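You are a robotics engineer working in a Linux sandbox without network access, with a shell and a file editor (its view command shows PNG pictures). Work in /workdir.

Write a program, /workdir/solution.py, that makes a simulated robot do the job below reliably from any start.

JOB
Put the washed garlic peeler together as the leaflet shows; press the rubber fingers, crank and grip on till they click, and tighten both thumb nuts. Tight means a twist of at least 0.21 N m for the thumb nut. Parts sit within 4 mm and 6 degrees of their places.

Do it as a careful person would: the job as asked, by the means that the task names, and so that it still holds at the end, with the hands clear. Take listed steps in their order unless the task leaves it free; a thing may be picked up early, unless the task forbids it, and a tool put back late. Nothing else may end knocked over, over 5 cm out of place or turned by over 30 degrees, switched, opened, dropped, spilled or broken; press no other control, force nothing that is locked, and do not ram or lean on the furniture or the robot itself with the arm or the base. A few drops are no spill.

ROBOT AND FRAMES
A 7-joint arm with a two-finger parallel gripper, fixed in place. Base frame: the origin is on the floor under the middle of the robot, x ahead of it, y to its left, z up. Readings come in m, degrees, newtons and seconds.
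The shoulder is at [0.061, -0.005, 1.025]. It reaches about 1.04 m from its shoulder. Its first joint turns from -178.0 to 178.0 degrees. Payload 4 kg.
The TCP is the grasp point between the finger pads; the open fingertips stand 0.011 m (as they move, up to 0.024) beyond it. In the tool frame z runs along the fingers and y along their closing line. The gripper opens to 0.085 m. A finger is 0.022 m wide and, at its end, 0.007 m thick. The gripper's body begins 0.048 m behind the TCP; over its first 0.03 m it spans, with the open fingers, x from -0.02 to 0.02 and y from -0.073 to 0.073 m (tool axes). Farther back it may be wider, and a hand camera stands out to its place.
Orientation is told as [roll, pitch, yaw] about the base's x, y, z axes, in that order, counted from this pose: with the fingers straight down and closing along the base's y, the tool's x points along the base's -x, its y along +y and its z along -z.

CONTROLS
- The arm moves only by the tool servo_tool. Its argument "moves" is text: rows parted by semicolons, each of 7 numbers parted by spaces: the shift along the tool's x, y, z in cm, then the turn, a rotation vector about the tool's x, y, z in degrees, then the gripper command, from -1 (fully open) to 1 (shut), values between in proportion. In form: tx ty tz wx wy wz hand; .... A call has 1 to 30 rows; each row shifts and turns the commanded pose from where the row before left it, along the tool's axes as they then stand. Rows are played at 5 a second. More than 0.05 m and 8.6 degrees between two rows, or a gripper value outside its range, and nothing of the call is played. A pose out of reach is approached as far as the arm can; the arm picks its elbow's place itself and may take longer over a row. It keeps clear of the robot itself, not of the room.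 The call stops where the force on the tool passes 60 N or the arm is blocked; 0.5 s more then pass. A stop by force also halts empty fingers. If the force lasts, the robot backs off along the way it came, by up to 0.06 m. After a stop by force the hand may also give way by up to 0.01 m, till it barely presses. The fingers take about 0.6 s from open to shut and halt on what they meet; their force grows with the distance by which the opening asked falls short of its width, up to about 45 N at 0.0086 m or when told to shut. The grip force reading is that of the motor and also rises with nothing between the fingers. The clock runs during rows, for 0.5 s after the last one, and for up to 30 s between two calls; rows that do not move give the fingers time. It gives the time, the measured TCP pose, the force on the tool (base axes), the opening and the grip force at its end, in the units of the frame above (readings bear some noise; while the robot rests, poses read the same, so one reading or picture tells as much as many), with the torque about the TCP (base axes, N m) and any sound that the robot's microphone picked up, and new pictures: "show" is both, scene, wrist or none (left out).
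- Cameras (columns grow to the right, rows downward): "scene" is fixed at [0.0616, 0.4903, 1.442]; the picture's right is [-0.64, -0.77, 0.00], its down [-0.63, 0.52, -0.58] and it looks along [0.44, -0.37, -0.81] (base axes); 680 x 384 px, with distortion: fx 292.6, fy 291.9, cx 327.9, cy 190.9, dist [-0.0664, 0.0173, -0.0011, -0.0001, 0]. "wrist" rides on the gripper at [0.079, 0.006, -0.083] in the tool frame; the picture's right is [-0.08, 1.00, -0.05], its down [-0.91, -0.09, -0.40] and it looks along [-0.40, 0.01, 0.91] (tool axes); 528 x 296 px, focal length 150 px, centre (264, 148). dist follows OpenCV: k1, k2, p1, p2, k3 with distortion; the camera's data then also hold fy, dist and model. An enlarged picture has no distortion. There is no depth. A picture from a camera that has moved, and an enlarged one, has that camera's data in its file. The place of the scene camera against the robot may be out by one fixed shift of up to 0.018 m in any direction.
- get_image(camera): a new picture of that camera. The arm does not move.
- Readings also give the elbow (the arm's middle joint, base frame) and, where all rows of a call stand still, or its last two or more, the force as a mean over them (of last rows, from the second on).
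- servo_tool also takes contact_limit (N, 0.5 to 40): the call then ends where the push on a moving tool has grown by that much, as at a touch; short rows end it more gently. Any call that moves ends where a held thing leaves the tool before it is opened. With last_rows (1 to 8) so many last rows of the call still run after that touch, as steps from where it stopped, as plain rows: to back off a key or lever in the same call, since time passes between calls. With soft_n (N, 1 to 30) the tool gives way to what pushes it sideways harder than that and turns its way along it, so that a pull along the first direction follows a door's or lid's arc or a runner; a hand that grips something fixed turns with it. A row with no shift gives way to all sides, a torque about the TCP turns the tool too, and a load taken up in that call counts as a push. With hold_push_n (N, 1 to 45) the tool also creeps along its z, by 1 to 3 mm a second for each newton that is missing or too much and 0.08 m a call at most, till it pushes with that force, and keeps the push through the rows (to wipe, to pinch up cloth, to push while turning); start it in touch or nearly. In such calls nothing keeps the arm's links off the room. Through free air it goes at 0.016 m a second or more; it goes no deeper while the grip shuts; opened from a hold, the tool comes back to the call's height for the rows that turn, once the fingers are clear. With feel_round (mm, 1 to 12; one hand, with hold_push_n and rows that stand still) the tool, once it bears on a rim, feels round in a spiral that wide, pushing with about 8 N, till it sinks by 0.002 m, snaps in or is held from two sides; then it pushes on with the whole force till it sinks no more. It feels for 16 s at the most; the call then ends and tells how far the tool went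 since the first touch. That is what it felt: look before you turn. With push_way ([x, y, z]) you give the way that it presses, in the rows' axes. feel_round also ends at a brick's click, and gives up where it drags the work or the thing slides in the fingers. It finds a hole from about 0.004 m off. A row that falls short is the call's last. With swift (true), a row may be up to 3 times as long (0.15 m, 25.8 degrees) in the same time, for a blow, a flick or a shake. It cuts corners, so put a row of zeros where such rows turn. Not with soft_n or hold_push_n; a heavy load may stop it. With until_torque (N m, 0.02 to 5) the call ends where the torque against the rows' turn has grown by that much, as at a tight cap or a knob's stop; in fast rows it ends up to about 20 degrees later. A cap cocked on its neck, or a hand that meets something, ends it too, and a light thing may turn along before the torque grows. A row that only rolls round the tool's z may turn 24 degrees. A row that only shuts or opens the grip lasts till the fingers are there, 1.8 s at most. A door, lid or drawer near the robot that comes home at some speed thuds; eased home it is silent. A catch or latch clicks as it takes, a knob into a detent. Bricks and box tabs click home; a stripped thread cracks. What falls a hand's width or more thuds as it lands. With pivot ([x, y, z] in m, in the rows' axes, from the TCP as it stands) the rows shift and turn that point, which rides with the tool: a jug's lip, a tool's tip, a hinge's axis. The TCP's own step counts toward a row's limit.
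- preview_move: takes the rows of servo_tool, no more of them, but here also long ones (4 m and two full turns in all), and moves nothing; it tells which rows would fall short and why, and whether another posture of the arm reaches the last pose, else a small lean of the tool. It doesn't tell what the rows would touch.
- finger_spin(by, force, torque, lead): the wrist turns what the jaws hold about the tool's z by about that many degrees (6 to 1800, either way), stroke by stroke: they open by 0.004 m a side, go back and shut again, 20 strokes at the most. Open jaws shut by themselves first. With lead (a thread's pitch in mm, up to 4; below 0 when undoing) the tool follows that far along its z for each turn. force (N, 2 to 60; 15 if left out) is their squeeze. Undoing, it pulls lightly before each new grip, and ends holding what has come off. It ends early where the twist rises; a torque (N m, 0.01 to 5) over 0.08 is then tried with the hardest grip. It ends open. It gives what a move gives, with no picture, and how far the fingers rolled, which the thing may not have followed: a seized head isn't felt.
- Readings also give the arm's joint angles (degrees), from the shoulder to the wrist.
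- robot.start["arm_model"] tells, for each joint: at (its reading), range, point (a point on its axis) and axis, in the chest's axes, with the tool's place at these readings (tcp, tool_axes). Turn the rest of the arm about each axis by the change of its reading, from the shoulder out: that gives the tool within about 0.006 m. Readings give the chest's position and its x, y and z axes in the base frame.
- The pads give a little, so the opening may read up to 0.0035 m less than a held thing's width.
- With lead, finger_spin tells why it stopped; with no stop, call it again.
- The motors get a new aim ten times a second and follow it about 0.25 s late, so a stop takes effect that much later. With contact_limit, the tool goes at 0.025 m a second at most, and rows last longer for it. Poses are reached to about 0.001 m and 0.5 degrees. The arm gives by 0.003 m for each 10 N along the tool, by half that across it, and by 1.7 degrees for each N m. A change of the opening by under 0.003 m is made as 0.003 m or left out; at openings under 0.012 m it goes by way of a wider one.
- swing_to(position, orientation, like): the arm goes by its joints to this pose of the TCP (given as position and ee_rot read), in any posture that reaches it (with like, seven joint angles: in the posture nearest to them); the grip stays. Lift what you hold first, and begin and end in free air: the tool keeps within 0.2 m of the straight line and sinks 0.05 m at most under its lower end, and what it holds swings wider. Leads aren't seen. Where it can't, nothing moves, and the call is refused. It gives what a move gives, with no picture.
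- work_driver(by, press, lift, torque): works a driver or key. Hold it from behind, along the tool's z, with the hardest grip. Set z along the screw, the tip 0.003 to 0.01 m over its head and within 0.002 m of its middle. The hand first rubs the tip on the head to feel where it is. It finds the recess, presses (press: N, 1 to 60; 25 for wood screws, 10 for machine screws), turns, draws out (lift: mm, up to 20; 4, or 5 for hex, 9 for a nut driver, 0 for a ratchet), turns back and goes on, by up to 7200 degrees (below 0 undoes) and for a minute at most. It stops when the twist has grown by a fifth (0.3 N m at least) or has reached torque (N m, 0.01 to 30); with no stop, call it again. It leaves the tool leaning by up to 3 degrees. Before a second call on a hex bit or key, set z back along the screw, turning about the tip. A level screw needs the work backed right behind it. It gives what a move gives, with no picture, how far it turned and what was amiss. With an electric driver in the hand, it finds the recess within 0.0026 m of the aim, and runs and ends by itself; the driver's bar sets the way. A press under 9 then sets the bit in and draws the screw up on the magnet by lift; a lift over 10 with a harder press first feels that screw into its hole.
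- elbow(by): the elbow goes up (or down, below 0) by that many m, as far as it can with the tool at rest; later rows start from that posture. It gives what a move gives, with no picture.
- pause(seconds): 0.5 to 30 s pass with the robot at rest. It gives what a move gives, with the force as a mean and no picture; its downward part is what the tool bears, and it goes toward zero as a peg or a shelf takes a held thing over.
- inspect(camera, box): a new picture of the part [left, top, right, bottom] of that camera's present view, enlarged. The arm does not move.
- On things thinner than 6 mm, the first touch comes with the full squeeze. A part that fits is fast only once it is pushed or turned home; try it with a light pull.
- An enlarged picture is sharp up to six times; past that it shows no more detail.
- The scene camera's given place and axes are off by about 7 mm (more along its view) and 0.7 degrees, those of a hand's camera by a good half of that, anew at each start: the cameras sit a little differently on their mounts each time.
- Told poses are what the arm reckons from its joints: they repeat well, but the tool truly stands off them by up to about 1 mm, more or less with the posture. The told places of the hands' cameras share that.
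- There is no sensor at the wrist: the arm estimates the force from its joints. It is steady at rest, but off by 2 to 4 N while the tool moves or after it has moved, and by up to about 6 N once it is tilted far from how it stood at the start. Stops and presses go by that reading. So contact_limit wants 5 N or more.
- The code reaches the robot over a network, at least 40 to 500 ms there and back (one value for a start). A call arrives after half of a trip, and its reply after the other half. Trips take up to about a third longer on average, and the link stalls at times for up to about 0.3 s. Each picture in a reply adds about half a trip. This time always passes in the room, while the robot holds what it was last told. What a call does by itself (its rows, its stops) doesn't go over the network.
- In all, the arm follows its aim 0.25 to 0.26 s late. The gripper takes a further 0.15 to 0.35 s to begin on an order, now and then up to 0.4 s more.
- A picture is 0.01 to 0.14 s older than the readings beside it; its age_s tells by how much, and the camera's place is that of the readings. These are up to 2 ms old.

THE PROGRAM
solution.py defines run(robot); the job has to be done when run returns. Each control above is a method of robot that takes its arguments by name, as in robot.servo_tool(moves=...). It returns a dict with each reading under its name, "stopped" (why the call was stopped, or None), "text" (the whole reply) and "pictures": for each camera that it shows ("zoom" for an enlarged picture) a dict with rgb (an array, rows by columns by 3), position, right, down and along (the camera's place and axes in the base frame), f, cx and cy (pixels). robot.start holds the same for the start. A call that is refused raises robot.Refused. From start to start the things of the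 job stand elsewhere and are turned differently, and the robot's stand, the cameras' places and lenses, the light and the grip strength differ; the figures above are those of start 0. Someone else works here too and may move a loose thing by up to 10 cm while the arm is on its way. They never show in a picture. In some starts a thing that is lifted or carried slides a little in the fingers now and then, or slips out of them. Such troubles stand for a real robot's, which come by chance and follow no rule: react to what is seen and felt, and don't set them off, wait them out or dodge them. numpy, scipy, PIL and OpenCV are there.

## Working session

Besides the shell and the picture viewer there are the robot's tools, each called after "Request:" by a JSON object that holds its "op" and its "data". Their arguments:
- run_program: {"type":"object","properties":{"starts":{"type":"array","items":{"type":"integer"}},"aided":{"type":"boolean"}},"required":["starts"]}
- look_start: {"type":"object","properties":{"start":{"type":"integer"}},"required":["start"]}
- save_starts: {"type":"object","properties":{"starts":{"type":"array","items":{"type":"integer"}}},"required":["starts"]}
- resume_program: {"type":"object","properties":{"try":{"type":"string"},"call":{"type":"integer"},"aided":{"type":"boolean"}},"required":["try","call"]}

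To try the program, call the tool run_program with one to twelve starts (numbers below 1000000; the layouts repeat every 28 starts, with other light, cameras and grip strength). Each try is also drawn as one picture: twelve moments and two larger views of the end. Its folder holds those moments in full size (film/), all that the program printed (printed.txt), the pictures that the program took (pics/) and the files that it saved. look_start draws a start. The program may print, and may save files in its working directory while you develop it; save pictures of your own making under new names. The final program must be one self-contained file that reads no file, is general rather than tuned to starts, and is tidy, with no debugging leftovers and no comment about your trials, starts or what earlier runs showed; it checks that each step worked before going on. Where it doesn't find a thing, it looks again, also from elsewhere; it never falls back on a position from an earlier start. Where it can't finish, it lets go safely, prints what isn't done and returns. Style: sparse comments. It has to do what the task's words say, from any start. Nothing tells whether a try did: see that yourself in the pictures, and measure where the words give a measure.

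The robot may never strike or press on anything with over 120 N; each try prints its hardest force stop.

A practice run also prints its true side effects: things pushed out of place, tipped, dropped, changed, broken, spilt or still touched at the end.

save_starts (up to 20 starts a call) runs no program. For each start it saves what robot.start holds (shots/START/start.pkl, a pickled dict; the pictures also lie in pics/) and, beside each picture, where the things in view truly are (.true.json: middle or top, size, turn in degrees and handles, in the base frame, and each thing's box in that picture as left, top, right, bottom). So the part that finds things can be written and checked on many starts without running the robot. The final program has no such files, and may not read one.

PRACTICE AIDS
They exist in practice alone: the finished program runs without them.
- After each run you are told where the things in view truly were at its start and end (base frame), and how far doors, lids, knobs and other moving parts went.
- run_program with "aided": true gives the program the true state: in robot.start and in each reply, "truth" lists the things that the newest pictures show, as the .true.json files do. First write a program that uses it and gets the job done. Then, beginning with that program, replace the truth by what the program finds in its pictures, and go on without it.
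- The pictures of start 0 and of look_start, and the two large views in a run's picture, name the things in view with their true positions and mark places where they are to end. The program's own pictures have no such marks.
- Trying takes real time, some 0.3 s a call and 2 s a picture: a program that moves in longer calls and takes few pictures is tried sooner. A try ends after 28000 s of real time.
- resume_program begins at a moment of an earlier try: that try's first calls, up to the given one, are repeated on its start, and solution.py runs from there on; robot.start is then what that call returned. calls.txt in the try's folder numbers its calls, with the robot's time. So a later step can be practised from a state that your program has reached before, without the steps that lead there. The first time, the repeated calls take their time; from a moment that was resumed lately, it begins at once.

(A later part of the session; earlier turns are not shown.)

```bash
cd /workdir && cat src/60_bench* src/70_plan*
```

```text
# ---------------------------------------------------------------- what lies where

WORK_DEPTH = 0.283  # rough guess of the table's depth under the shoulder, good only for aiming the first pictures
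LOOKOUT = 0.36
SUSPECT, SEEN, PLAIN = 0.2, 0.42, 0.56


def ring(point, radius):
    return point + level(np.arange(0, 360, 30.0)) * radius


class Bench:
    """Knows what lies where, keeps that up to date by looking, and moves the hand clear of it."""

    def __init__(self, robot):
        self.robot, self.arm = robot, Arm(robot)
        self.eyes = Eyes(robot, self.arm)
        self.table = self.arm.shoulder[2] - WORK_DEPTH
        self.loose, self.built, self.boards, self.mistakes = [], [], [], []
        self.held = None

    def others(self, *things):
        return [other for other in self.loose + self.built + self.boards if other not in things]

    def cloud(self, *without):
        return np.concatenate([np.zeros((0, 3)), *(thing.points for thing in self.others(*without))])

    def part(self, name):
        return next(thing for thing in self.built if thing.kind.name == name)

    def missing(self):
        have = [thing.kind for thing in [*self.loose, *self.built, self.held] if thing]
        return [kind for kind in self.kinds.values() if have.count(kind) < kind.count]

    def travel(self, goal):
        """Up, across and down; a long way leads over all loose things, as they may have been moved."""
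        arm, cloud, boxes = self.arm, self.cloud(), hand_boxes(max(self.arm.width, self.arm.opening))
        if self.held:
            boxes = np.r_[boxes, [np.c_[self.held.points.min(0), self.held.points.max(0)]]]
        else:
            arm.untangle(arm.bearing(goal.p), self.table + LOOKOUT)
        floor = self.table
        if norm((goal.p - arm.pose.p)[:2]) > 0.13:
            floor = max((thing.points[:, 2].max() for thing in self.loose), default=self.table + 0.035)
        if not self.built:
            floor = np.inf
        for height in self.table + np.arange(0.06, LOOKOUT + 0.01, 0.02):
            poses = map(arm.eased, arm.crossing(goal, height)) if height > floor else [None]
            if all(q and lowest(boxes, q) > floor + 0.02 and gaps(boxes, q, cloud).min() > 0.018 for q in poses):
                break
        way = arm.crossing(goal, height)
        for _ in range(2):
            stop = arm.glide(*arm.crossing(goal, height))
            arm.lift_elbow()
            if not stop and arm.pose.p[2] > goal.p[2] + 2 * MM:
                stop = arm.glide(goal)
            if stop != "out of reach":
                break
        if stop and "left the tool" not in stop:
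            arm.retrace(way)
        if stop:
            raise Trouble(f"the arm was stopped on its way: {stop}")

    def lookout(self, bearing, radius, lean=0, height=LOOKOUT):
        bearing = np.clip(bearing, -FARTHEST_LEFT, FARTHEST_LEFT + 12)
        place = np.r_[(self.arm.shoulder + level(bearing) * radius)[:2], self.table + height]
        self.travel(Pose(place, turn(Z * bearing) @ turn(-Y * lean) @ pointing_down(0)))

    def tour(self, bearing, spread=1.0):
        """Stops at places from which the whole table is seen."""
        side = spread * (1 if wrap(self.arm.bearing(self.arm.pose.p) - bearing) < 0 else -1)
        for radius, angle, lean in (0.35, -42, 0), (0.35, 0, 0), (0.35, 42, 0), (0.55, 28, 20), (0.55, 0, 20), (0.55, -28, 20):
            yield self.lookout(bearing + angle * side, radius, lean)

    def spot_base(self):
        for bearing in None, 0, 50, -50, 100, -100:
            if bearing is not None:
                self.lookout(bearing, 0.45, 15)
            for camera in "scene", "wrist":
                base = find_plate(View(self.robot.get_image(camera=camera)["pictures"][camera]), self.table)
                if base and norm(base.p - self.arm.shoulder) < 1:
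                    return base
        raise Trouble("the base isn't found")

    def get_bearings(self):
        """Calibrates the camera on the base and the jaws, which gives the table's height too, and finds all things."""
        self.eyes.error = upright([0, 0, 0])
        base, eyes = self.spot_base(), self.eyes
        bearing = self.arm.bearing(base.p)
        views, plates, pads = [], [], []
        for _ in self.tour(bearing):
            views.append(eyes.overview())
            plates.append(eyes.look(ring(base.p, 0.14)))
        guesses = [guess for guess in (find_plate(view, self.table) for view in views) if guess] or [base]
        base = min(guesses, key=lambda a: sum(norm(a.p - b.p) for b in guesses))
        for spin, self.arm.opening in (-120, WIDEST), (0, 0.05), (120, 0.018):
            self.travel(Pose(base.p + Z * 0.18, pointing_down(bearing + spin)))
            plates.append(eyes.look(ring(base.p, 0.13)))
            pads.append(eyes.look(self.arm.pose @ corners(hand_boxes(self.arm.width)[:2]), 0.006))
        eyes.error, base, self.scale, quality = calibrate(plates, pads, base)
        if quality < 0.7:
            raise Trouble("the pictures of the base don't agree")
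        for view in views:
            view.camera = view.told @ eyes.error
        self.table, self.kinds, self.finder = base.p[2], make_kinds(self.scale), Finder(views, base)
        self.built = [Thing(self.kinds["base"], base)]
        self.take_stock(views)
        self.known_table = cv2.convexHull(np.float32([thing.middle[:2] for thing in self.loose + self.built]))

    def whole_table(self):
        bearings = self.arm.bearing(self.part("base").middle) + np.arange(-70, 71, 10)
        return np.concatenate([self.arm.shoulder + level(bearings) * radius for radius in (0.15, 0.97)])

    def take_stock(self, views):
        leaflet = self.finder.leaflet(views, self.arm.shoulder, self.arm.bearing(self.part("base").middle), self.table)
        self.boards, self.loose = [leaflet] * int(leaflet.score > 0.5), []
        self.collect(views, self.whole_table(), every_way=False)
        for thing in self.loose:
            thing.sure = True
        self.collect(views, self.whole_table())

    def suspects(self, views, area, least, every_way=True, decks=()):
        """Yields what may be missing parts on that area of the table or on the decks, the likeliest first."""
        def worth(thing):
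            taken = self.loose + [t for t in self.built if t.kind.radius < SMALL and t.middle[2] > thing.points[:, 2].min()]
            doubts = sum(1 + 9 * (t.kind is thing.kind or t.kind.radius < SMALL) for t in taken if overlap(t, thing))
            doubts += sum(t.kind is thing.kind and overlap(t, thing) for t in self.mistakes)
            return thing.score * 0.5 ** doubts * (0.17 < norm((thing.middle - self.arm.shoulder)[:2]) < 1)

        missing, found = self.missing(), []
        raised = [(ring(t.middle, t.kind.radius), t.pose.p[2] + t.kind.deck) for t in decks if t.kind.deck]
        for area, z in [(area, self.table), *raised] if missing else ():
            found += self.finder.candidates(views, missing, area, z, self.others(), every_way, on_table=z == self.table)
        while found and worth(thing := max(found, key=worth)) > least:
            found = [t for t in found if not (t.kind is thing.kind and overlap(t, thing))]
            if thing.kind in self.missing():
                yield thing

    def collect(self, views, area, every_way=True):
        for thing in self.suspects(views, area, SEEN, every_way):
            self.loose.append(thing)

    def forget_moved(self, views, things):
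        for thing in things:
            others = self.others(thing)
            good = [view for view in views if view.sees(thing.points[::9], others).mean() > 0.7]
            if good and self.finder.rate(good, thing, others) < 0.3:
                self.loose.remove(thing)

    def review(self, place):
        """Checks from where the hand is that things round a place still lie there; finds those that were moved."""
        views = [self.eyes.look(ring(place, 0.17))]
        self.forget_moved(views, [thing for thing in self.loose if norm(thing.middle - place) < 0.17 + thing.kind.radius])
        self.collect(views, ring(place, 0.25))

    def views_round(self, place, span):
        bearing, radius = self.arm.bearing(place), norm((place - self.arm.shoulder)[:2])
        views = []
        for side in -1, 1:
            self.lookout(bearing + side * 6 / radius, np.clip(radius - 0.1, 0.33, 0.6), 20 * (radius > 0.4))
            views.append(self.eyes.look(ring(np.r_[place[:2], self.table], span)))
        return views

    def hunting_grounds(self, place):
        """Yields pictures and their area: round a place, then on and round the peeler, then of the whole table."""
        base = self.part("base").middle
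        if norm((place - base)[:2]) > 0.15:
            yield self.views_round(place, 0.2), ring(place, 0.3)
        views = self.views_round(base, 0.17)
        self.follow_rotor(views[0])
        yield views, ring(base, 0.3)
        for spread in 1.3, 0.7:
            yield [self.eyes.overview() for _ in self.tour(self.arm.bearing(base), spread)], self.whole_table()

    def search(self, place):
        for views, area in self.hunting_grounds(place):
            self.forget_moved(views, list(self.loose))
            limit = len(self.mistakes) + 2
            for thing in self.suspects(views, area, SUSPECT, decks=self.loose + self.built):
                if self.scrutinise(thing):
                    self.loose.append(thing)
                if len(self.mistakes) >= limit:
                    break
            if not self.missing():
                return

    def scrutinise(self, thing):
        """Looks at a thing from three sides to see just how it lies; tells whether it is there at all."""
        arm, views, others = self.arm, [], self.others(thing)
        bearing, radius = arm.bearing(thing.middle), norm((thing.middle - arm.shoulder)[:2])
        for back, side in (0.03, -0.17), (0.16, 0), (0.03, 0.17):
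            offset = level(bearing) * max(0.27, radius - back) + level(bearing + 90) * side
            self.lookout(heading(offset), np.clip(norm(offset), 0.31, 0.72), 18 * (radius > 0.45), 0.21)
            views.append(self.eyes.look(thing.points, 0.03))
        found = self.finder.resolve(views, thing, others, self.table)
        if found.score < PLAIN or any(t.kind is thing.kind and norm(t.middle - found.middle) < 0.01 for t in others):
            self.mistakes.append(thing)
            return False
        thing.pose, thing.score, thing.sure = self.squared(found), found.score, True
        return True

    def squared(self, thing):
        """Its pose, rounded to one of its usual attitudes and to the table's height where it is near them."""
        off = min((tip - thing.pose.tilt for tip in thing.kind.tips), key=abs)
        if abs(np.radians(off)) * thing.kind.radius < 1.8 * MM:
            thing = thing.carried(about(thing.middle, off, unit(cross(Z, thing.pose.axis))))
        gap = thing.points[:, 2].min() - self.table
        return thing.pose.moved(-Z * gap * (gap < 2.5 * MM))

    def follow_rotor(self, view):
        """Notes how the rotor has turned, as long as it lies open."""
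        group = [thing for thing in self.built if thing.kind.name in ("rotor", "finger")]
        if self.built[-1] in group:
            motion = turn_on_shaft(view, group, self.others(*group))
            for thing in group:
                thing.pose = motion @ thing.pose

    def find_peeler(self):
        """Finds the base anew, with all that stands on it."""
        base = self.part("base")
        found = self.finder.candidates(self.views_round(base.middle, 0.22), [base.kind], ring(base.middle, 0.3), self.table)[0]
        motion = min((found.turned(angle).pose @ base.pose.inv for angle in (0, 180)), key=lambda m: abs(m.yaw))
        if found.score > 0.25 and norm(motion @ base.points - base.points).max() > 4 * MM:
            for thing in self.built:
                thing.pose = upright(motion.p * [1, 1, 0], motion.yaw) @ thing.pose

    def examine(self, thing):
        """A close look at a loose thing."""
        view = self.eyes.look(thing.points)
        guesses = [thing, thing.upended()] if 180 in thing.kind.tips and not thing.lying else [thing]
        found = max((self.finder.settle([view], guess, self.others(thing), 8 * MM, on_table=False) for guess in guesses),
                    key=lambda t: t.score + 0.015 * t.pose.axis @ thing.pose.axis)
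        if found.score < SEEN:
            self.loose.remove(thing)
            self.mistakes.append(thing)
            raise Trouble(f"the {thing.kind.name} isn't where it was seen")
        thing.pose, thing.score = found.pose, found.score

    def free_spots(self, thing):
        """A few bare places on the table within easy reach, with their costs."""
        hull = self.known_table[:, 0]
        cells = grid(hull.min(0), hull.max(0), 0.015, self.table).reshape(-1, 3)
        inside = np.array([cv2.pointPolygonTest(self.known_table, tuple(cell[:2]), True) for cell in cells])
        room = cKDTree(self.cloud(thing)[::3, :2]).query(cells[:, :2], distance_upper_bound=0.2)[0] - thing.kind.radius
        costs = (np.maximum(0, 0.07 - room) / 0.03) ** 2 + np.maximum(0, 0.04 - inside) / 0.04
        costs += ((norm((cells - self.arm.shoulder)[:, :2]) - 0.47) / 0.16) ** 4 + norm(cells - thing.middle) / 0.25
        costs[(inside < 0) | (room < min(0.012, room[inside >= 0].max()))] = np.inf
        spots = []
        while len(spots) < 4 and np.isfinite(costs.min()):
            spots.append((costs.min(), cells[costs.argmin()]))
            costs[norm(cells - spots[-1][1]) < 0.07] = np.inf
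        return spots


# ---------------------------------------------------------------- planning grasps

SLACK = 14 * MM
STEEPEST = 61
PITCHES = {pitch: max(pitch / 30, -pitch / 20) for pitch in (0, 15, -15, 30, -30, 38, -38, 45, -45, 52, -52, 60, -60)}


@dataclass
class Grasp:
    """A tool pose, the width between the jaws there, the thing's pose in the tool frame, and the jaws' extra opening."""
    tool: Pose
    width: float
    hold: Pose
    slack: float = SLACK


def pad_reach(R, way, width):
    """How far the rounded pads stand out from the TCP in that direction."""
    x, _, z = way @ R
    return (fingertip(width) - 5 * MM) * z + 6 * MM * abs(x) + 5 * MM * np.hypot(x, z)


def pads_over(point, R, width):
    """The tool pose that centres the pads' ends over a point and lets them reach just down to it."""
    p = point - R[:, 2] * (fingertip(width) - 7 * MM)
    return Pose(np.r_[p[:2], point[2] + pad_reach(R, -Z, width)], R)


def foot_of(thing):
    return np.r_[thing.middle[:2], thing.points[:, 2].min() + 1.5 * MM]


def lying_grasps(thing):
    """Across its axis and clear of its lower end, or else from end to end. The jaws straighten a long thing."""
    kind, foot, flat = thing.kind, foot_of(thing), abs(thing.pose.tilt - 90) < 10
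    twists = (0, 15, -15) if kind.height > kind.width else (0,)
    for (pitch, cost), twist, quarter in product(PITCHES.items(), twists, range(0, 4, 1 if flat and not kind.period else 2)):
        pose = thing.turned(twist).pose
        handle, along = pose @ kind.handle, level(heading(pose.axis))
        R = pointing_down(heading(along) + 90 * quarter) @ turn(Y * pitch)
        width = kind.height if quarter % 2 else kind.width
        tool = pads_over(np.r_[(foot if quarter % 2 else handle)[:2], max(foot[2], handle[2] - (4 + 5 * flat) * MM)], R, width)
        if quarter % 2 == 0:
            tool = tool.moved(along * ((handle - tool.p) @ pose.axis + pad_reach(R, -pose.axis, width)) / (along @ pose.axis))
        yield cost / 2 + abs(twist) / 6 + quarter % 2 * 2, Grasp(tool, width, tool.inv @ pose)


def standing_grasps(thing):
    """From all round, leaning as the thing does. An overturned crank is taken by its ends, so that it can be rolled over."""
    kind, overturned = thing.kind, thing.pose.tilt > 90
    slant = Pose(thing.middle, aligning(-Z if overturned else Z, thing.pose.axis)) @ upright(-thing.middle)
    thing = thing.carried(slant.inv)
    pose, foot = thing.pose, foot_of(thing)
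    width, yaws = (np.ptp(kind.points[:, 0]), (90, 270)) if overturned and kind.period else (kind.width, range(0, 360, 15))
    for (pitch, cost), yaw in product(PITCHES.items(), yaws):
        R = pointing_down(pose.yaw * bool(kind.period) + yaw) @ turn(Y * pitch)
        points = [foot if overturned else pose @ kind.handle]
        if kind.name == "drum":
            points = [pose.p + Z * kind.handle[2] + R[:, 1] * kind.handle[1] * side for side in (1, -1)]
        for point in points * (abs(pitch) <= 45):
            tool = pads_over(point, R, width)
            x, y, _ = tool.inv @ thing.middle if kind.period == 360 else (0, 0, 0)
            yield cost + (abs(y) + max(x, 0) / 2) / 0.025, Grasp(slant @ tool, width, tool.inv @ pose)


def grasps(thing):
    """Yields the ways to take a resting thing, with their costs."""
    return lying_grasps(thing) if thing.lying else standing_grasps(thing)


def passes(cloud, a, b, within):
    """Whether the line from a to b comes that near to any of the points."""
    points, way = cloud[cloud[:, 2] > min(a[2], b[2]) - within] - a, b - a
    return (norm(points - np.clip(points @ way / (way @ way), 0, 1)[:, None] * way) < within).any()


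class Planner:
    def __init__(self, bench):
        self.bench, self.arm, self.failed = bench, bench.arm, []

    def effort(self, tool):
        strain = max(self.arm.strain(tool), (abs(self.arm.attitude(tool)[3]) - 70) / 95)
        again = sum(norm(tool.p - q.p) < 0.03 and norm(turn_of(tool.R.T @ q.R)) < 20 for q in self.failed)
        return 3 * strain ** 2 + 4 * again if strain < 1 else np.inf

    def crowding(self, tool, width, cloud):
        boxes = hand_boxes(width)
        boxes[:2, 2, 1] -= 2.5 * MM
        if min(lowest(boxes[:6], tool) + MM, lowest(boxes[6:], tool) - 8 * MM) < self.bench.table:
            return np.inf
        if passes(cloud, self.arm.shoulder, self.arm.shoulder + self.arm.wrist(tool), 0.06):
            return np.inf
        room = gaps(boxes, tool, cloud)
        wanted = np.where(np.arange(len(room)) < 6, 10, 20) * MM
        if room.min() < 1.2 * MM:
            return np.inf
        eye = tool @ self.bench.eyes.mount.p
        hidden = passes(cloud, eye, eye + 0.65 * (tool.p - eye), 0.016)
        return 4 * np.sum(np.maximum(0, 1 - room / wanted) ** 2) + 3 * hidden

    def allows(self, tool, width):
        return np.isfinite(self.crowding(tool, width + 4 * MM, self.bench.cloud()))

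    def destination(self, held, width, goals, cloud, limit=np.inf):
        """The cheapest of the goals for a thing that is held so: its cost and pose."""
        best, options = (np.inf, None), []
        for cost, goal, rise in goals(held):
            tool = goal @ held.pose.inv
            options.append((cost + self.effort(tool.moved(Z * rise)), goal, tool))
        for cost, goal, tool in sorted(options, key=lambda option: option[0]):
            if cost >= min(best[0], limit):
                break
            best = min(best, (cost + self.crowding(tool, width + 8 * MM, cloud), goal), key=lambda option: option[0])
        return best

    def grasp(self, thing, goals):
        """The best grasp with which the thing can also be set down at one of the goals, or None."""
        cloud, own = self.bench.cloud(thing), thing.points[thing.kind.points[:, 2] > thing.kind.handle[2]]
        options = []
        for cost, grasp in grasps(thing):
            if next(goals(Thing(thing.kind, grasp.hold)), None):
                options.append((cost + self.effort(grasp.tool), grasp))
        best, choice, tried = np.inf, None, 0
        for cost, grasp in sorted(options, key=lambda option: option[0]):
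            if cost + 0.1 * tried >= best:
                break
            pads = grasp.tool @ (Z * fingertip(grasp.width))
            beyond = own[norm((own - pads)[:, :2]) > 0.04]
            cost += self.crowding(grasp.tool, grasp.width + SLACK, np.r_[cloud, beyond])
            if cost < best:
                cost += self.destination(Thing(thing.kind, grasp.hold), grasp.width, goals, cloud, best - cost)[0]
                tried += 1
            if cost < best:
                best, choice, tried = cost, grasp, 0
        return choice

    def pinch(self, thing):
        """A makeshift grasp with the pads' edges, to get a thing out of a tight place, or None."""
        cloud, best, choice = self.bench.cloud(thing), np.inf, None
        for (cost, grasp), share in product(grasps(thing), (0, 0.5, -0.5, 1, -1)):
            way = cross(Z, grasp.tool.R[:, 1])
            reach = thing.kind.height / 2 + 3 * MM if abs(way @ thing.pose.axis) > 0.7 else 7 * MM
            pads = grasp.tool @ (Z * (fingertip(grasp.width) - 7 * MM))
            tool = grasp.tool.moved(way * ((thing.middle - pads) @ way + share * reach))
            cost += 2 * abs(share) + self.effort(tool)
            if cost < best and (cost := cost + self.crowding(tool, grasp.width + SLACK / 3, cloud)) < best:
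                best, choice = cost, Grasp(tool, grasp.width, tool.inv @ grasp.tool @ grasp.hold, SLACK / 3)
        return choice

    def table_goals(self, thing):
        """Goals on the bare table: upright, or else lying so that it can be stood up next."""
        spots, cloud, yaws = self.bench.free_spots(thing), self.bench.cloud(thing), range(0, 360, 20)
        standing, lying = [(cost, spot, yaw) for (cost, spot), yaw in product(spots, yaws)], []
        for cost, spot, yaw in standing if thing.pose.tilt > 45 else ():
            giving, taking = (Pose(spot + Z * 0.025, pointing_down(yaw + half) @ turn(Y * 45)) for half in (0, 180))
            if np.isfinite(self.effort(giving)):
                cost = 2 * cost + 7 + self.effort(taking) + self.crowding(taking, thing.kind.width + SLACK, cloud)
                lying.append((cost, spot + Z * max(0, 11 * MM - thing.kind.width / 2), yaw))
        lying = sorted(lying, key=lambda option: option[0])[:20]

        def goals(held):
            axis = held.pose.axis
            for up, places in (axis, standing), (unit(axis * axis[2] - Z), lying * int(abs(axis[2]) < 0.9)):
                lean = between(up, -Z)
                rest = held.kind.resting(aligning(up, Z) @ held.pose.R)
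                rest = upright([0, 0, 0], -heading(rest.axis + 1e-3 * rest.R[:, 0])) @ rest
                for cost, spot, yaw in places * int(lean < STEEPEST):
                    yield cost + (lean / 45) ** 2, upright(spot, yaw) @ rest, 0

        return goals
```

```bash
cd /workdir && sed -n 1,270p src/80_job*
```

```text
# ---------------------------------------------------------------- handling parts

TRIES_PER_HOLD = 2


class Hand:
    """Takes parts up, carries them and sets them down."""

    def __init__(self, bench):
        self.bench, self.arm, self.planner = bench, bench.arm, Planner(bench)
        self.width, self.last_place, self.unfound = 0, self.arm.pose.p, set()

    def rise(self, by):
        return self.arm.follow([self.arm.eased(q) for q in line(self.arm.aim, self.arm.aim.moved(Z * by), 0.02)])

    def hover(self, tool, height):
        """Goes above a tool pose; one that can't be got to is shunned from then on."""
        self.planner.failed.append(tool)
        self.bench.travel(tool.moved(Z * height))
        self.planner.failed.pop()

    def lower(self, tool, careful=0.0):
        """Feels down to a pose; a touch counts once it has stopped the tool twice in one place."""
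        for _ in range(4):
            height = self.arm.pose.p[2]
            if not self.arm.feel_to(tool, 8, careful) or not tool.p[2] + 3 * MM < self.arm.pose.p[2] < height - MM:
                return
            careful = 5 * MM

    def back_off(self):
        arm, bench = self.arm, self.bench
        if bench.held and arm.width < 0.5 * self.width:
            bench.held = None
        if not bench.held and arm.opening < arm.width - MM:
            arm.grip(min(WIDEST, arm.width + 8 * MM))
        self.last_place = arm.pose.p
        self.rise(0.05 * (arm.pose.p[2] < bench.table + 0.3))

    def tool_for(self, goal):
        return goal @ self.bench.held.pose.inv

    def best_goal(self, goals):
        return self.planner.destination(self.bench.held, self.width, goals, self.bench.cloud())[1]

    def approach(self, kind):
        """Moves over a loose part of that kind and makes sure of what lies there."""
        bench, arm = self.bench, self.arm
        for _ in range(5):
            things = [thing for thing in bench.loose if thing.kind is kind]
            if not things or set(bench.missing()) - self.unfound:
                bench.search(self.last_place)
                self.unfound = set(bench.missing())
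                continue
            thing = min(things, key=lambda t: t.lying + t.tries + norm(t.middle - arm.pose.p))
            self.last_place, bearing = thing.middle, arm.bearing(thing.middle)
            radius = np.clip(norm((thing.middle - arm.shoulder)[:2]), 0.3, 0.78)
            arm.opening = kind.width + SLACK
            place = np.r_[(arm.shoulder + level(bearing) * radius)[:2], bench.table + 0.21]
            bench.travel(Pose(place, pointing_down(bearing) @ turn(Y * 15 * (radius > 0.4))))
            bench.review(thing.middle)
            if thing in bench.loose:
                return thing
        raise Trouble(f"the {kind.name} isn't found")

    def line_up_on(self, thing, goals):
        """Chooses a grasp and brings the open jaws over it, as a close look corrects it."""
        planner = self.planner
        if not (thing.sure and not thing.tries or self.bench.scrutinise(thing)):
            self.bench.loose.remove(thing)
            raise Trouble(f"the {thing.kind.name} isn't where it was seen")
        thing.tries += 1
        for _ in range(3):
            grasp = planner.grasp(thing, goals) or planner.grasp(thing, planner.table_goals(thing)) or planner.pinch(thing)
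            if not grasp:
                self.make_room(thing)
                continue
            self.arm.opening, before = grasp.width + grasp.slack, replace(thing)
            clear = thing.points[:, 2].max() + 0.015 - lowest(hand_boxes(grasp.width)[:2], grasp.tool)
            self.hover(grasp.tool, clear)
            self.bench.examine(thing)
            motion = thing.pose @ before.pose.inv
            if norm(thing.middle - before.middle) < 5 * MM and norm(turn_of(motion.R)) < 10:
                self.arm.go((motion @ grasp.tool).moved(Z * (clear - 0.01)))
                return replace(grasp, tool=motion @ grasp.tool)
        raise Trouble(f"the pictures of the {thing.kind.name} don't agree")

    def make_room(self, thing):
        """Moves a big loose part away from a small one that it hems in."""
        near = [t for t in self.bench.loose if t.kind.radius > BIG and norm(t.points - thing.middle).min() < 0.07]
        if thing.kind.radius > BIG or not near:
            self.bench.loose.remove(thing)
            raise Trouble(f"the {thing.kind.name} lies where it can't be taken")
        self.fetch(near[0], self.planner.table_goals(near[0]))
        self.set_down()

    def fetch(self, thing, goals):
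        bench, arm, name = self.bench, self.arm, thing.kind.name
        grasp = self.line_up_on(thing, goals)
        self.planner.failed.append(grasp.tool)
        self.lower(grasp.tool)
        if norm(arm.pose.p - grasp.tool.p) > 2.5 * MM:
            raise Trouble(f"the jaws don't get down round the {name}")
        arm.grip(0)
        if not 0.7 * grasp.width - MM < arm.width < grasp.width + 2.5 * MM:
            raise Trouble(f"the jaws didn't get the {name}")
        self.planner.failed.pop()
        bench.loose.remove(thing)
        bench.held, self.width = Thing(thing.kind, grasp.hold, tries=TRIES_PER_HOLD * (grasp.slack < SLACK)), arm.width
        self.check_hold()
        if self.rise(0.02):
            raise Trouble(f"the {name} didn't come up")

    def check_hold(self, may_have_slid=False):
        """Sees how the part sits between the jaws: off sideways when just taken, sagged or swung later on."""
        bench, arm, others = self.bench, self.arm, self.bench.others()
        if arm.width < 0.5 * self.width:
            raise Trouble(f"the {bench.held.kind.name} slipped out")
        view = bench.eyes.look(arm.pose @ bench.held.points, 0.01)
        thing = bench.held.carried(view.tool)
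        pads = view.tool @ upright(Z * (fingertip(arm.width) - 6 * MM))
        spin = 2 * bool(thing.kind.period)
        swings, play, best = [0], [1, 0.3, 0.3, 0.3, 1, spin], 0.25
        if may_have_slid:
            swings, play = [0, 12, -12], [0.1, 0.1, 4, 0.1, 1, spin]
            best = 0.3 + bench.finder.rate([view], thing, others)
        for swing in swings:
            guess = thing.carried(about(pads.p, swing, pads.R[:, 1]))
            found = guess.carried(fit([view], [guess], pads, play, 6 * MM, others))
            score = bench.finder.rate([view], found, others) - abs(swing) / 100
            if score > best:
                best, bench.held.pose = score, view.tool.inv @ found.pose

    def let_go(self):
        thing, self.bench.held = Thing(self.bench.held.kind, self.arm.pose @ self.bench.held.pose), None
        self.arm.grip(self.width + 9 * MM)
        self.last_place = thing.middle
        self.rise(thing.points[:, 2].max() + 0.02 - lowest(hand_boxes(self.arm.width)[:2], self.arm.pose))
        return thing

    def set_down(self):
        """Sets the part on the table, upright if the hold allows."""
        bench, arm = self.bench, self.arm
        goal = self.best_goal(self.planner.table_goals(bench.held.carried(arm.pose)))
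        if not goal:
            return self.lay_aside()
        self.hover(self.tool_for(goal), 0.016)
        self.check_hold(may_have_slid=True)
        tool = self.tool_for(goal)
        if not self.planner.allows(tool, self.width):
            raise Trouble(f"the {bench.held.kind.name} has slid in the jaws")
        arm.go(tool.moved(Z * 5 * MM))
        arm.feel_to(tool.moved(-Z * 0.8 * MM), 6)
        bench.loose.append(replace(self.let_go(), pose=goal, sure=goal.tilt < 5))
        return bench.loose[-1]

    def lay_aside(self):
        """Lowers the part onto a bare place just as it hangs; it has to be found again afterwards."""
        bench, arm = self.bench, self.arm
        spot = bench.free_spots(bench.held.carried(arm.pose))[0][1]
        tool = Pose(spot, pointing_down(arm.bearing(spot)))
        points = tool @ bench.held.points
        tool = tool.moved(spot - np.r_[points.mean(0)[:2], points[:, 2].min()])
        bench.travel(tool.moved(Z * 0.03))
        self.lower(tool.moved(-Z * 0.015))
        self.let_go()

    def press(self, force, farthest=7 * MM):
        """Pushes down, harder and harder and free of side force, till a click is heard or a limit is reached."""
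        arm, start, way = self.arm, self.arm.pose, np.zeros(3)
        while "snap" not in arm.sounds and arm.force[2] < force and start.p[2] - arm.pose.p[2] < farthest and way[2] > -0.05:
            step = np.r_[(0.7 * (start.p - arm.pose.p) + arm.force * MM / 4)[:2], -3 * MM]
            way += step
            if arm.go(arm.aim.moved(step), 1.6 * MM):
                return
        arm.go(arm.aim.moved(arm.pose.p - start.p - way + Z * MM), 4 * MM)
        arm.aim = arm.pose

    def press_on(self, thing, top, straddle, force):
        """Presses on a point with the fingertips, which stand that far apart; tells how many mm too high they end."""
        arm, planner, cloud = self.arm, self.planner, self.bench.cloud(thing)
        arm.opening = straddle
        tool = min((Pose(top + Z * fingertip(straddle), pointing_down(yaw)) for yaw in range(0, 360, 15)),
                   key=lambda q: planner.effort(q) + min(20, planner.crowding(q, straddle, cloud)))
        self.hover(tool, 0.018)
        planner.failed.append(tool)
        self.lower(tool.moved(-Z * 3 * MM))
        if arm.pose.p[2] - tool.p[2] < 11 * MM:
            self.press(force, arm.pose.p[2] - tool.p[2] + 6 * MM)
        high = (arm.pose.p[2] - tool.p[2]) / MM
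        self.rise(0.02)
        return high


# ---------------------------------------------------------------- the job

GAP = 7 * MM
ROTOR_TILT = 5
PITCH, NUT_SEAT, TIGHT = 1.25 * MM, 99, 0.35
BAD_DATA = ArithmeticError, IndexError, ValueError, cv2.error


@dataclass(frozen=True)
class Seat:
    """Where a part belongs on its parent, in mm.

    It slides down by `depth`, of which the last `snug` may be tight. It can be pressed at the height `top`
    with the fingertips `straddle` apart. The parent is measured within `window` of the seat, and the hand
    that brings the part leans by `lean` degrees at most."""
    name: str
    parent: str
    place: tuple
    depth: float
    snug: float = 8
    top: float = 0
    straddle: float = 0
    window: float = 150
    lean: float = 12
    fit: str = "loose"


STEPS = [
    Seat("pan", "base", (0, 0, 14), 48, top=12, straddle=13, lean=50),
    Seat("collar", "base", (0, 0, 26), 36, top=12, straddle=13),
    Seat("rotor", "base", (0, 0, 38), 24, top=106.7),
    *(Seat("finger", "rotor", (*peg, 4), 9, snug=3, top=30, fit="click") for peg in PEGS),
    Seat("drum", "pan", (0, 0, 3), 128, lean=50),
    Seat("lid", "base", (0, 0, 92), 53, window=200, lean=50),
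    Seat("bush", "rotor", (0, 0, 54), 52.7, snug=5, top=17, straddle=16, window=45, fit="tight"),
    Seat("stopper", "lid", (*TUBE, 12.3), 11.7, top=24, window=45, fit="tight"),
    *(Seat("nut", "base", (*rod, 106.3), 9, snug=3, window=25, fit="thread") for rod in RODS),
    Seat("crank", "rotor", (0, 0, 95.7), 11, snug=5, top=20, window=35, fit="click"),
    Seat("grip", "crank", (*CRANK_PIN, 6.4), 10.8, snug=5, top=35, fit="click"),
]


class Job:
    def __init__(self, robot):
        self.bench = Bench(robot)
        self.arm, self.eyes, self.hand = self.bench.arm, self.bench.eyes, Hand(self.bench)
        self.to_do, self.placed, self.home = list(STEPS), {}, False

    def run(self):
        self.attempt(3, self.bench.get_bearings)
        while self.to_do:
            self.attempt(9, self.mount, self.to_do[0])
            self.to_do.pop(0)

    def attempt(self, tries, step, *arguments):
        for left in reversed(range(tries)):
            try:
                return step(*arguments)
            except (Trouble, self.bench.robot.Refused, *BAD_DATA) as trouble:
                self.hand.back_off()
                if not left:
                    raise Trouble(trouble)
                print("Trying again:", trouble)

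    def mount(self, seat):
        if seat not in self.placed:
            self.install(seat)
        if seat.fit == "thread":
            self.screw_down(seat)
        else:
            self.secure(seat)

    def place_of(self, seat):
        return self.bench.part(seat.parent).pose @ (np.array(seat.place) * self.bench.scale)

    def seat_goals(self, seat):
        place, rise, yaws = self.place_of(seat), seat.depth * self.bench.scale + GAP, range(0, 360, 15)
```

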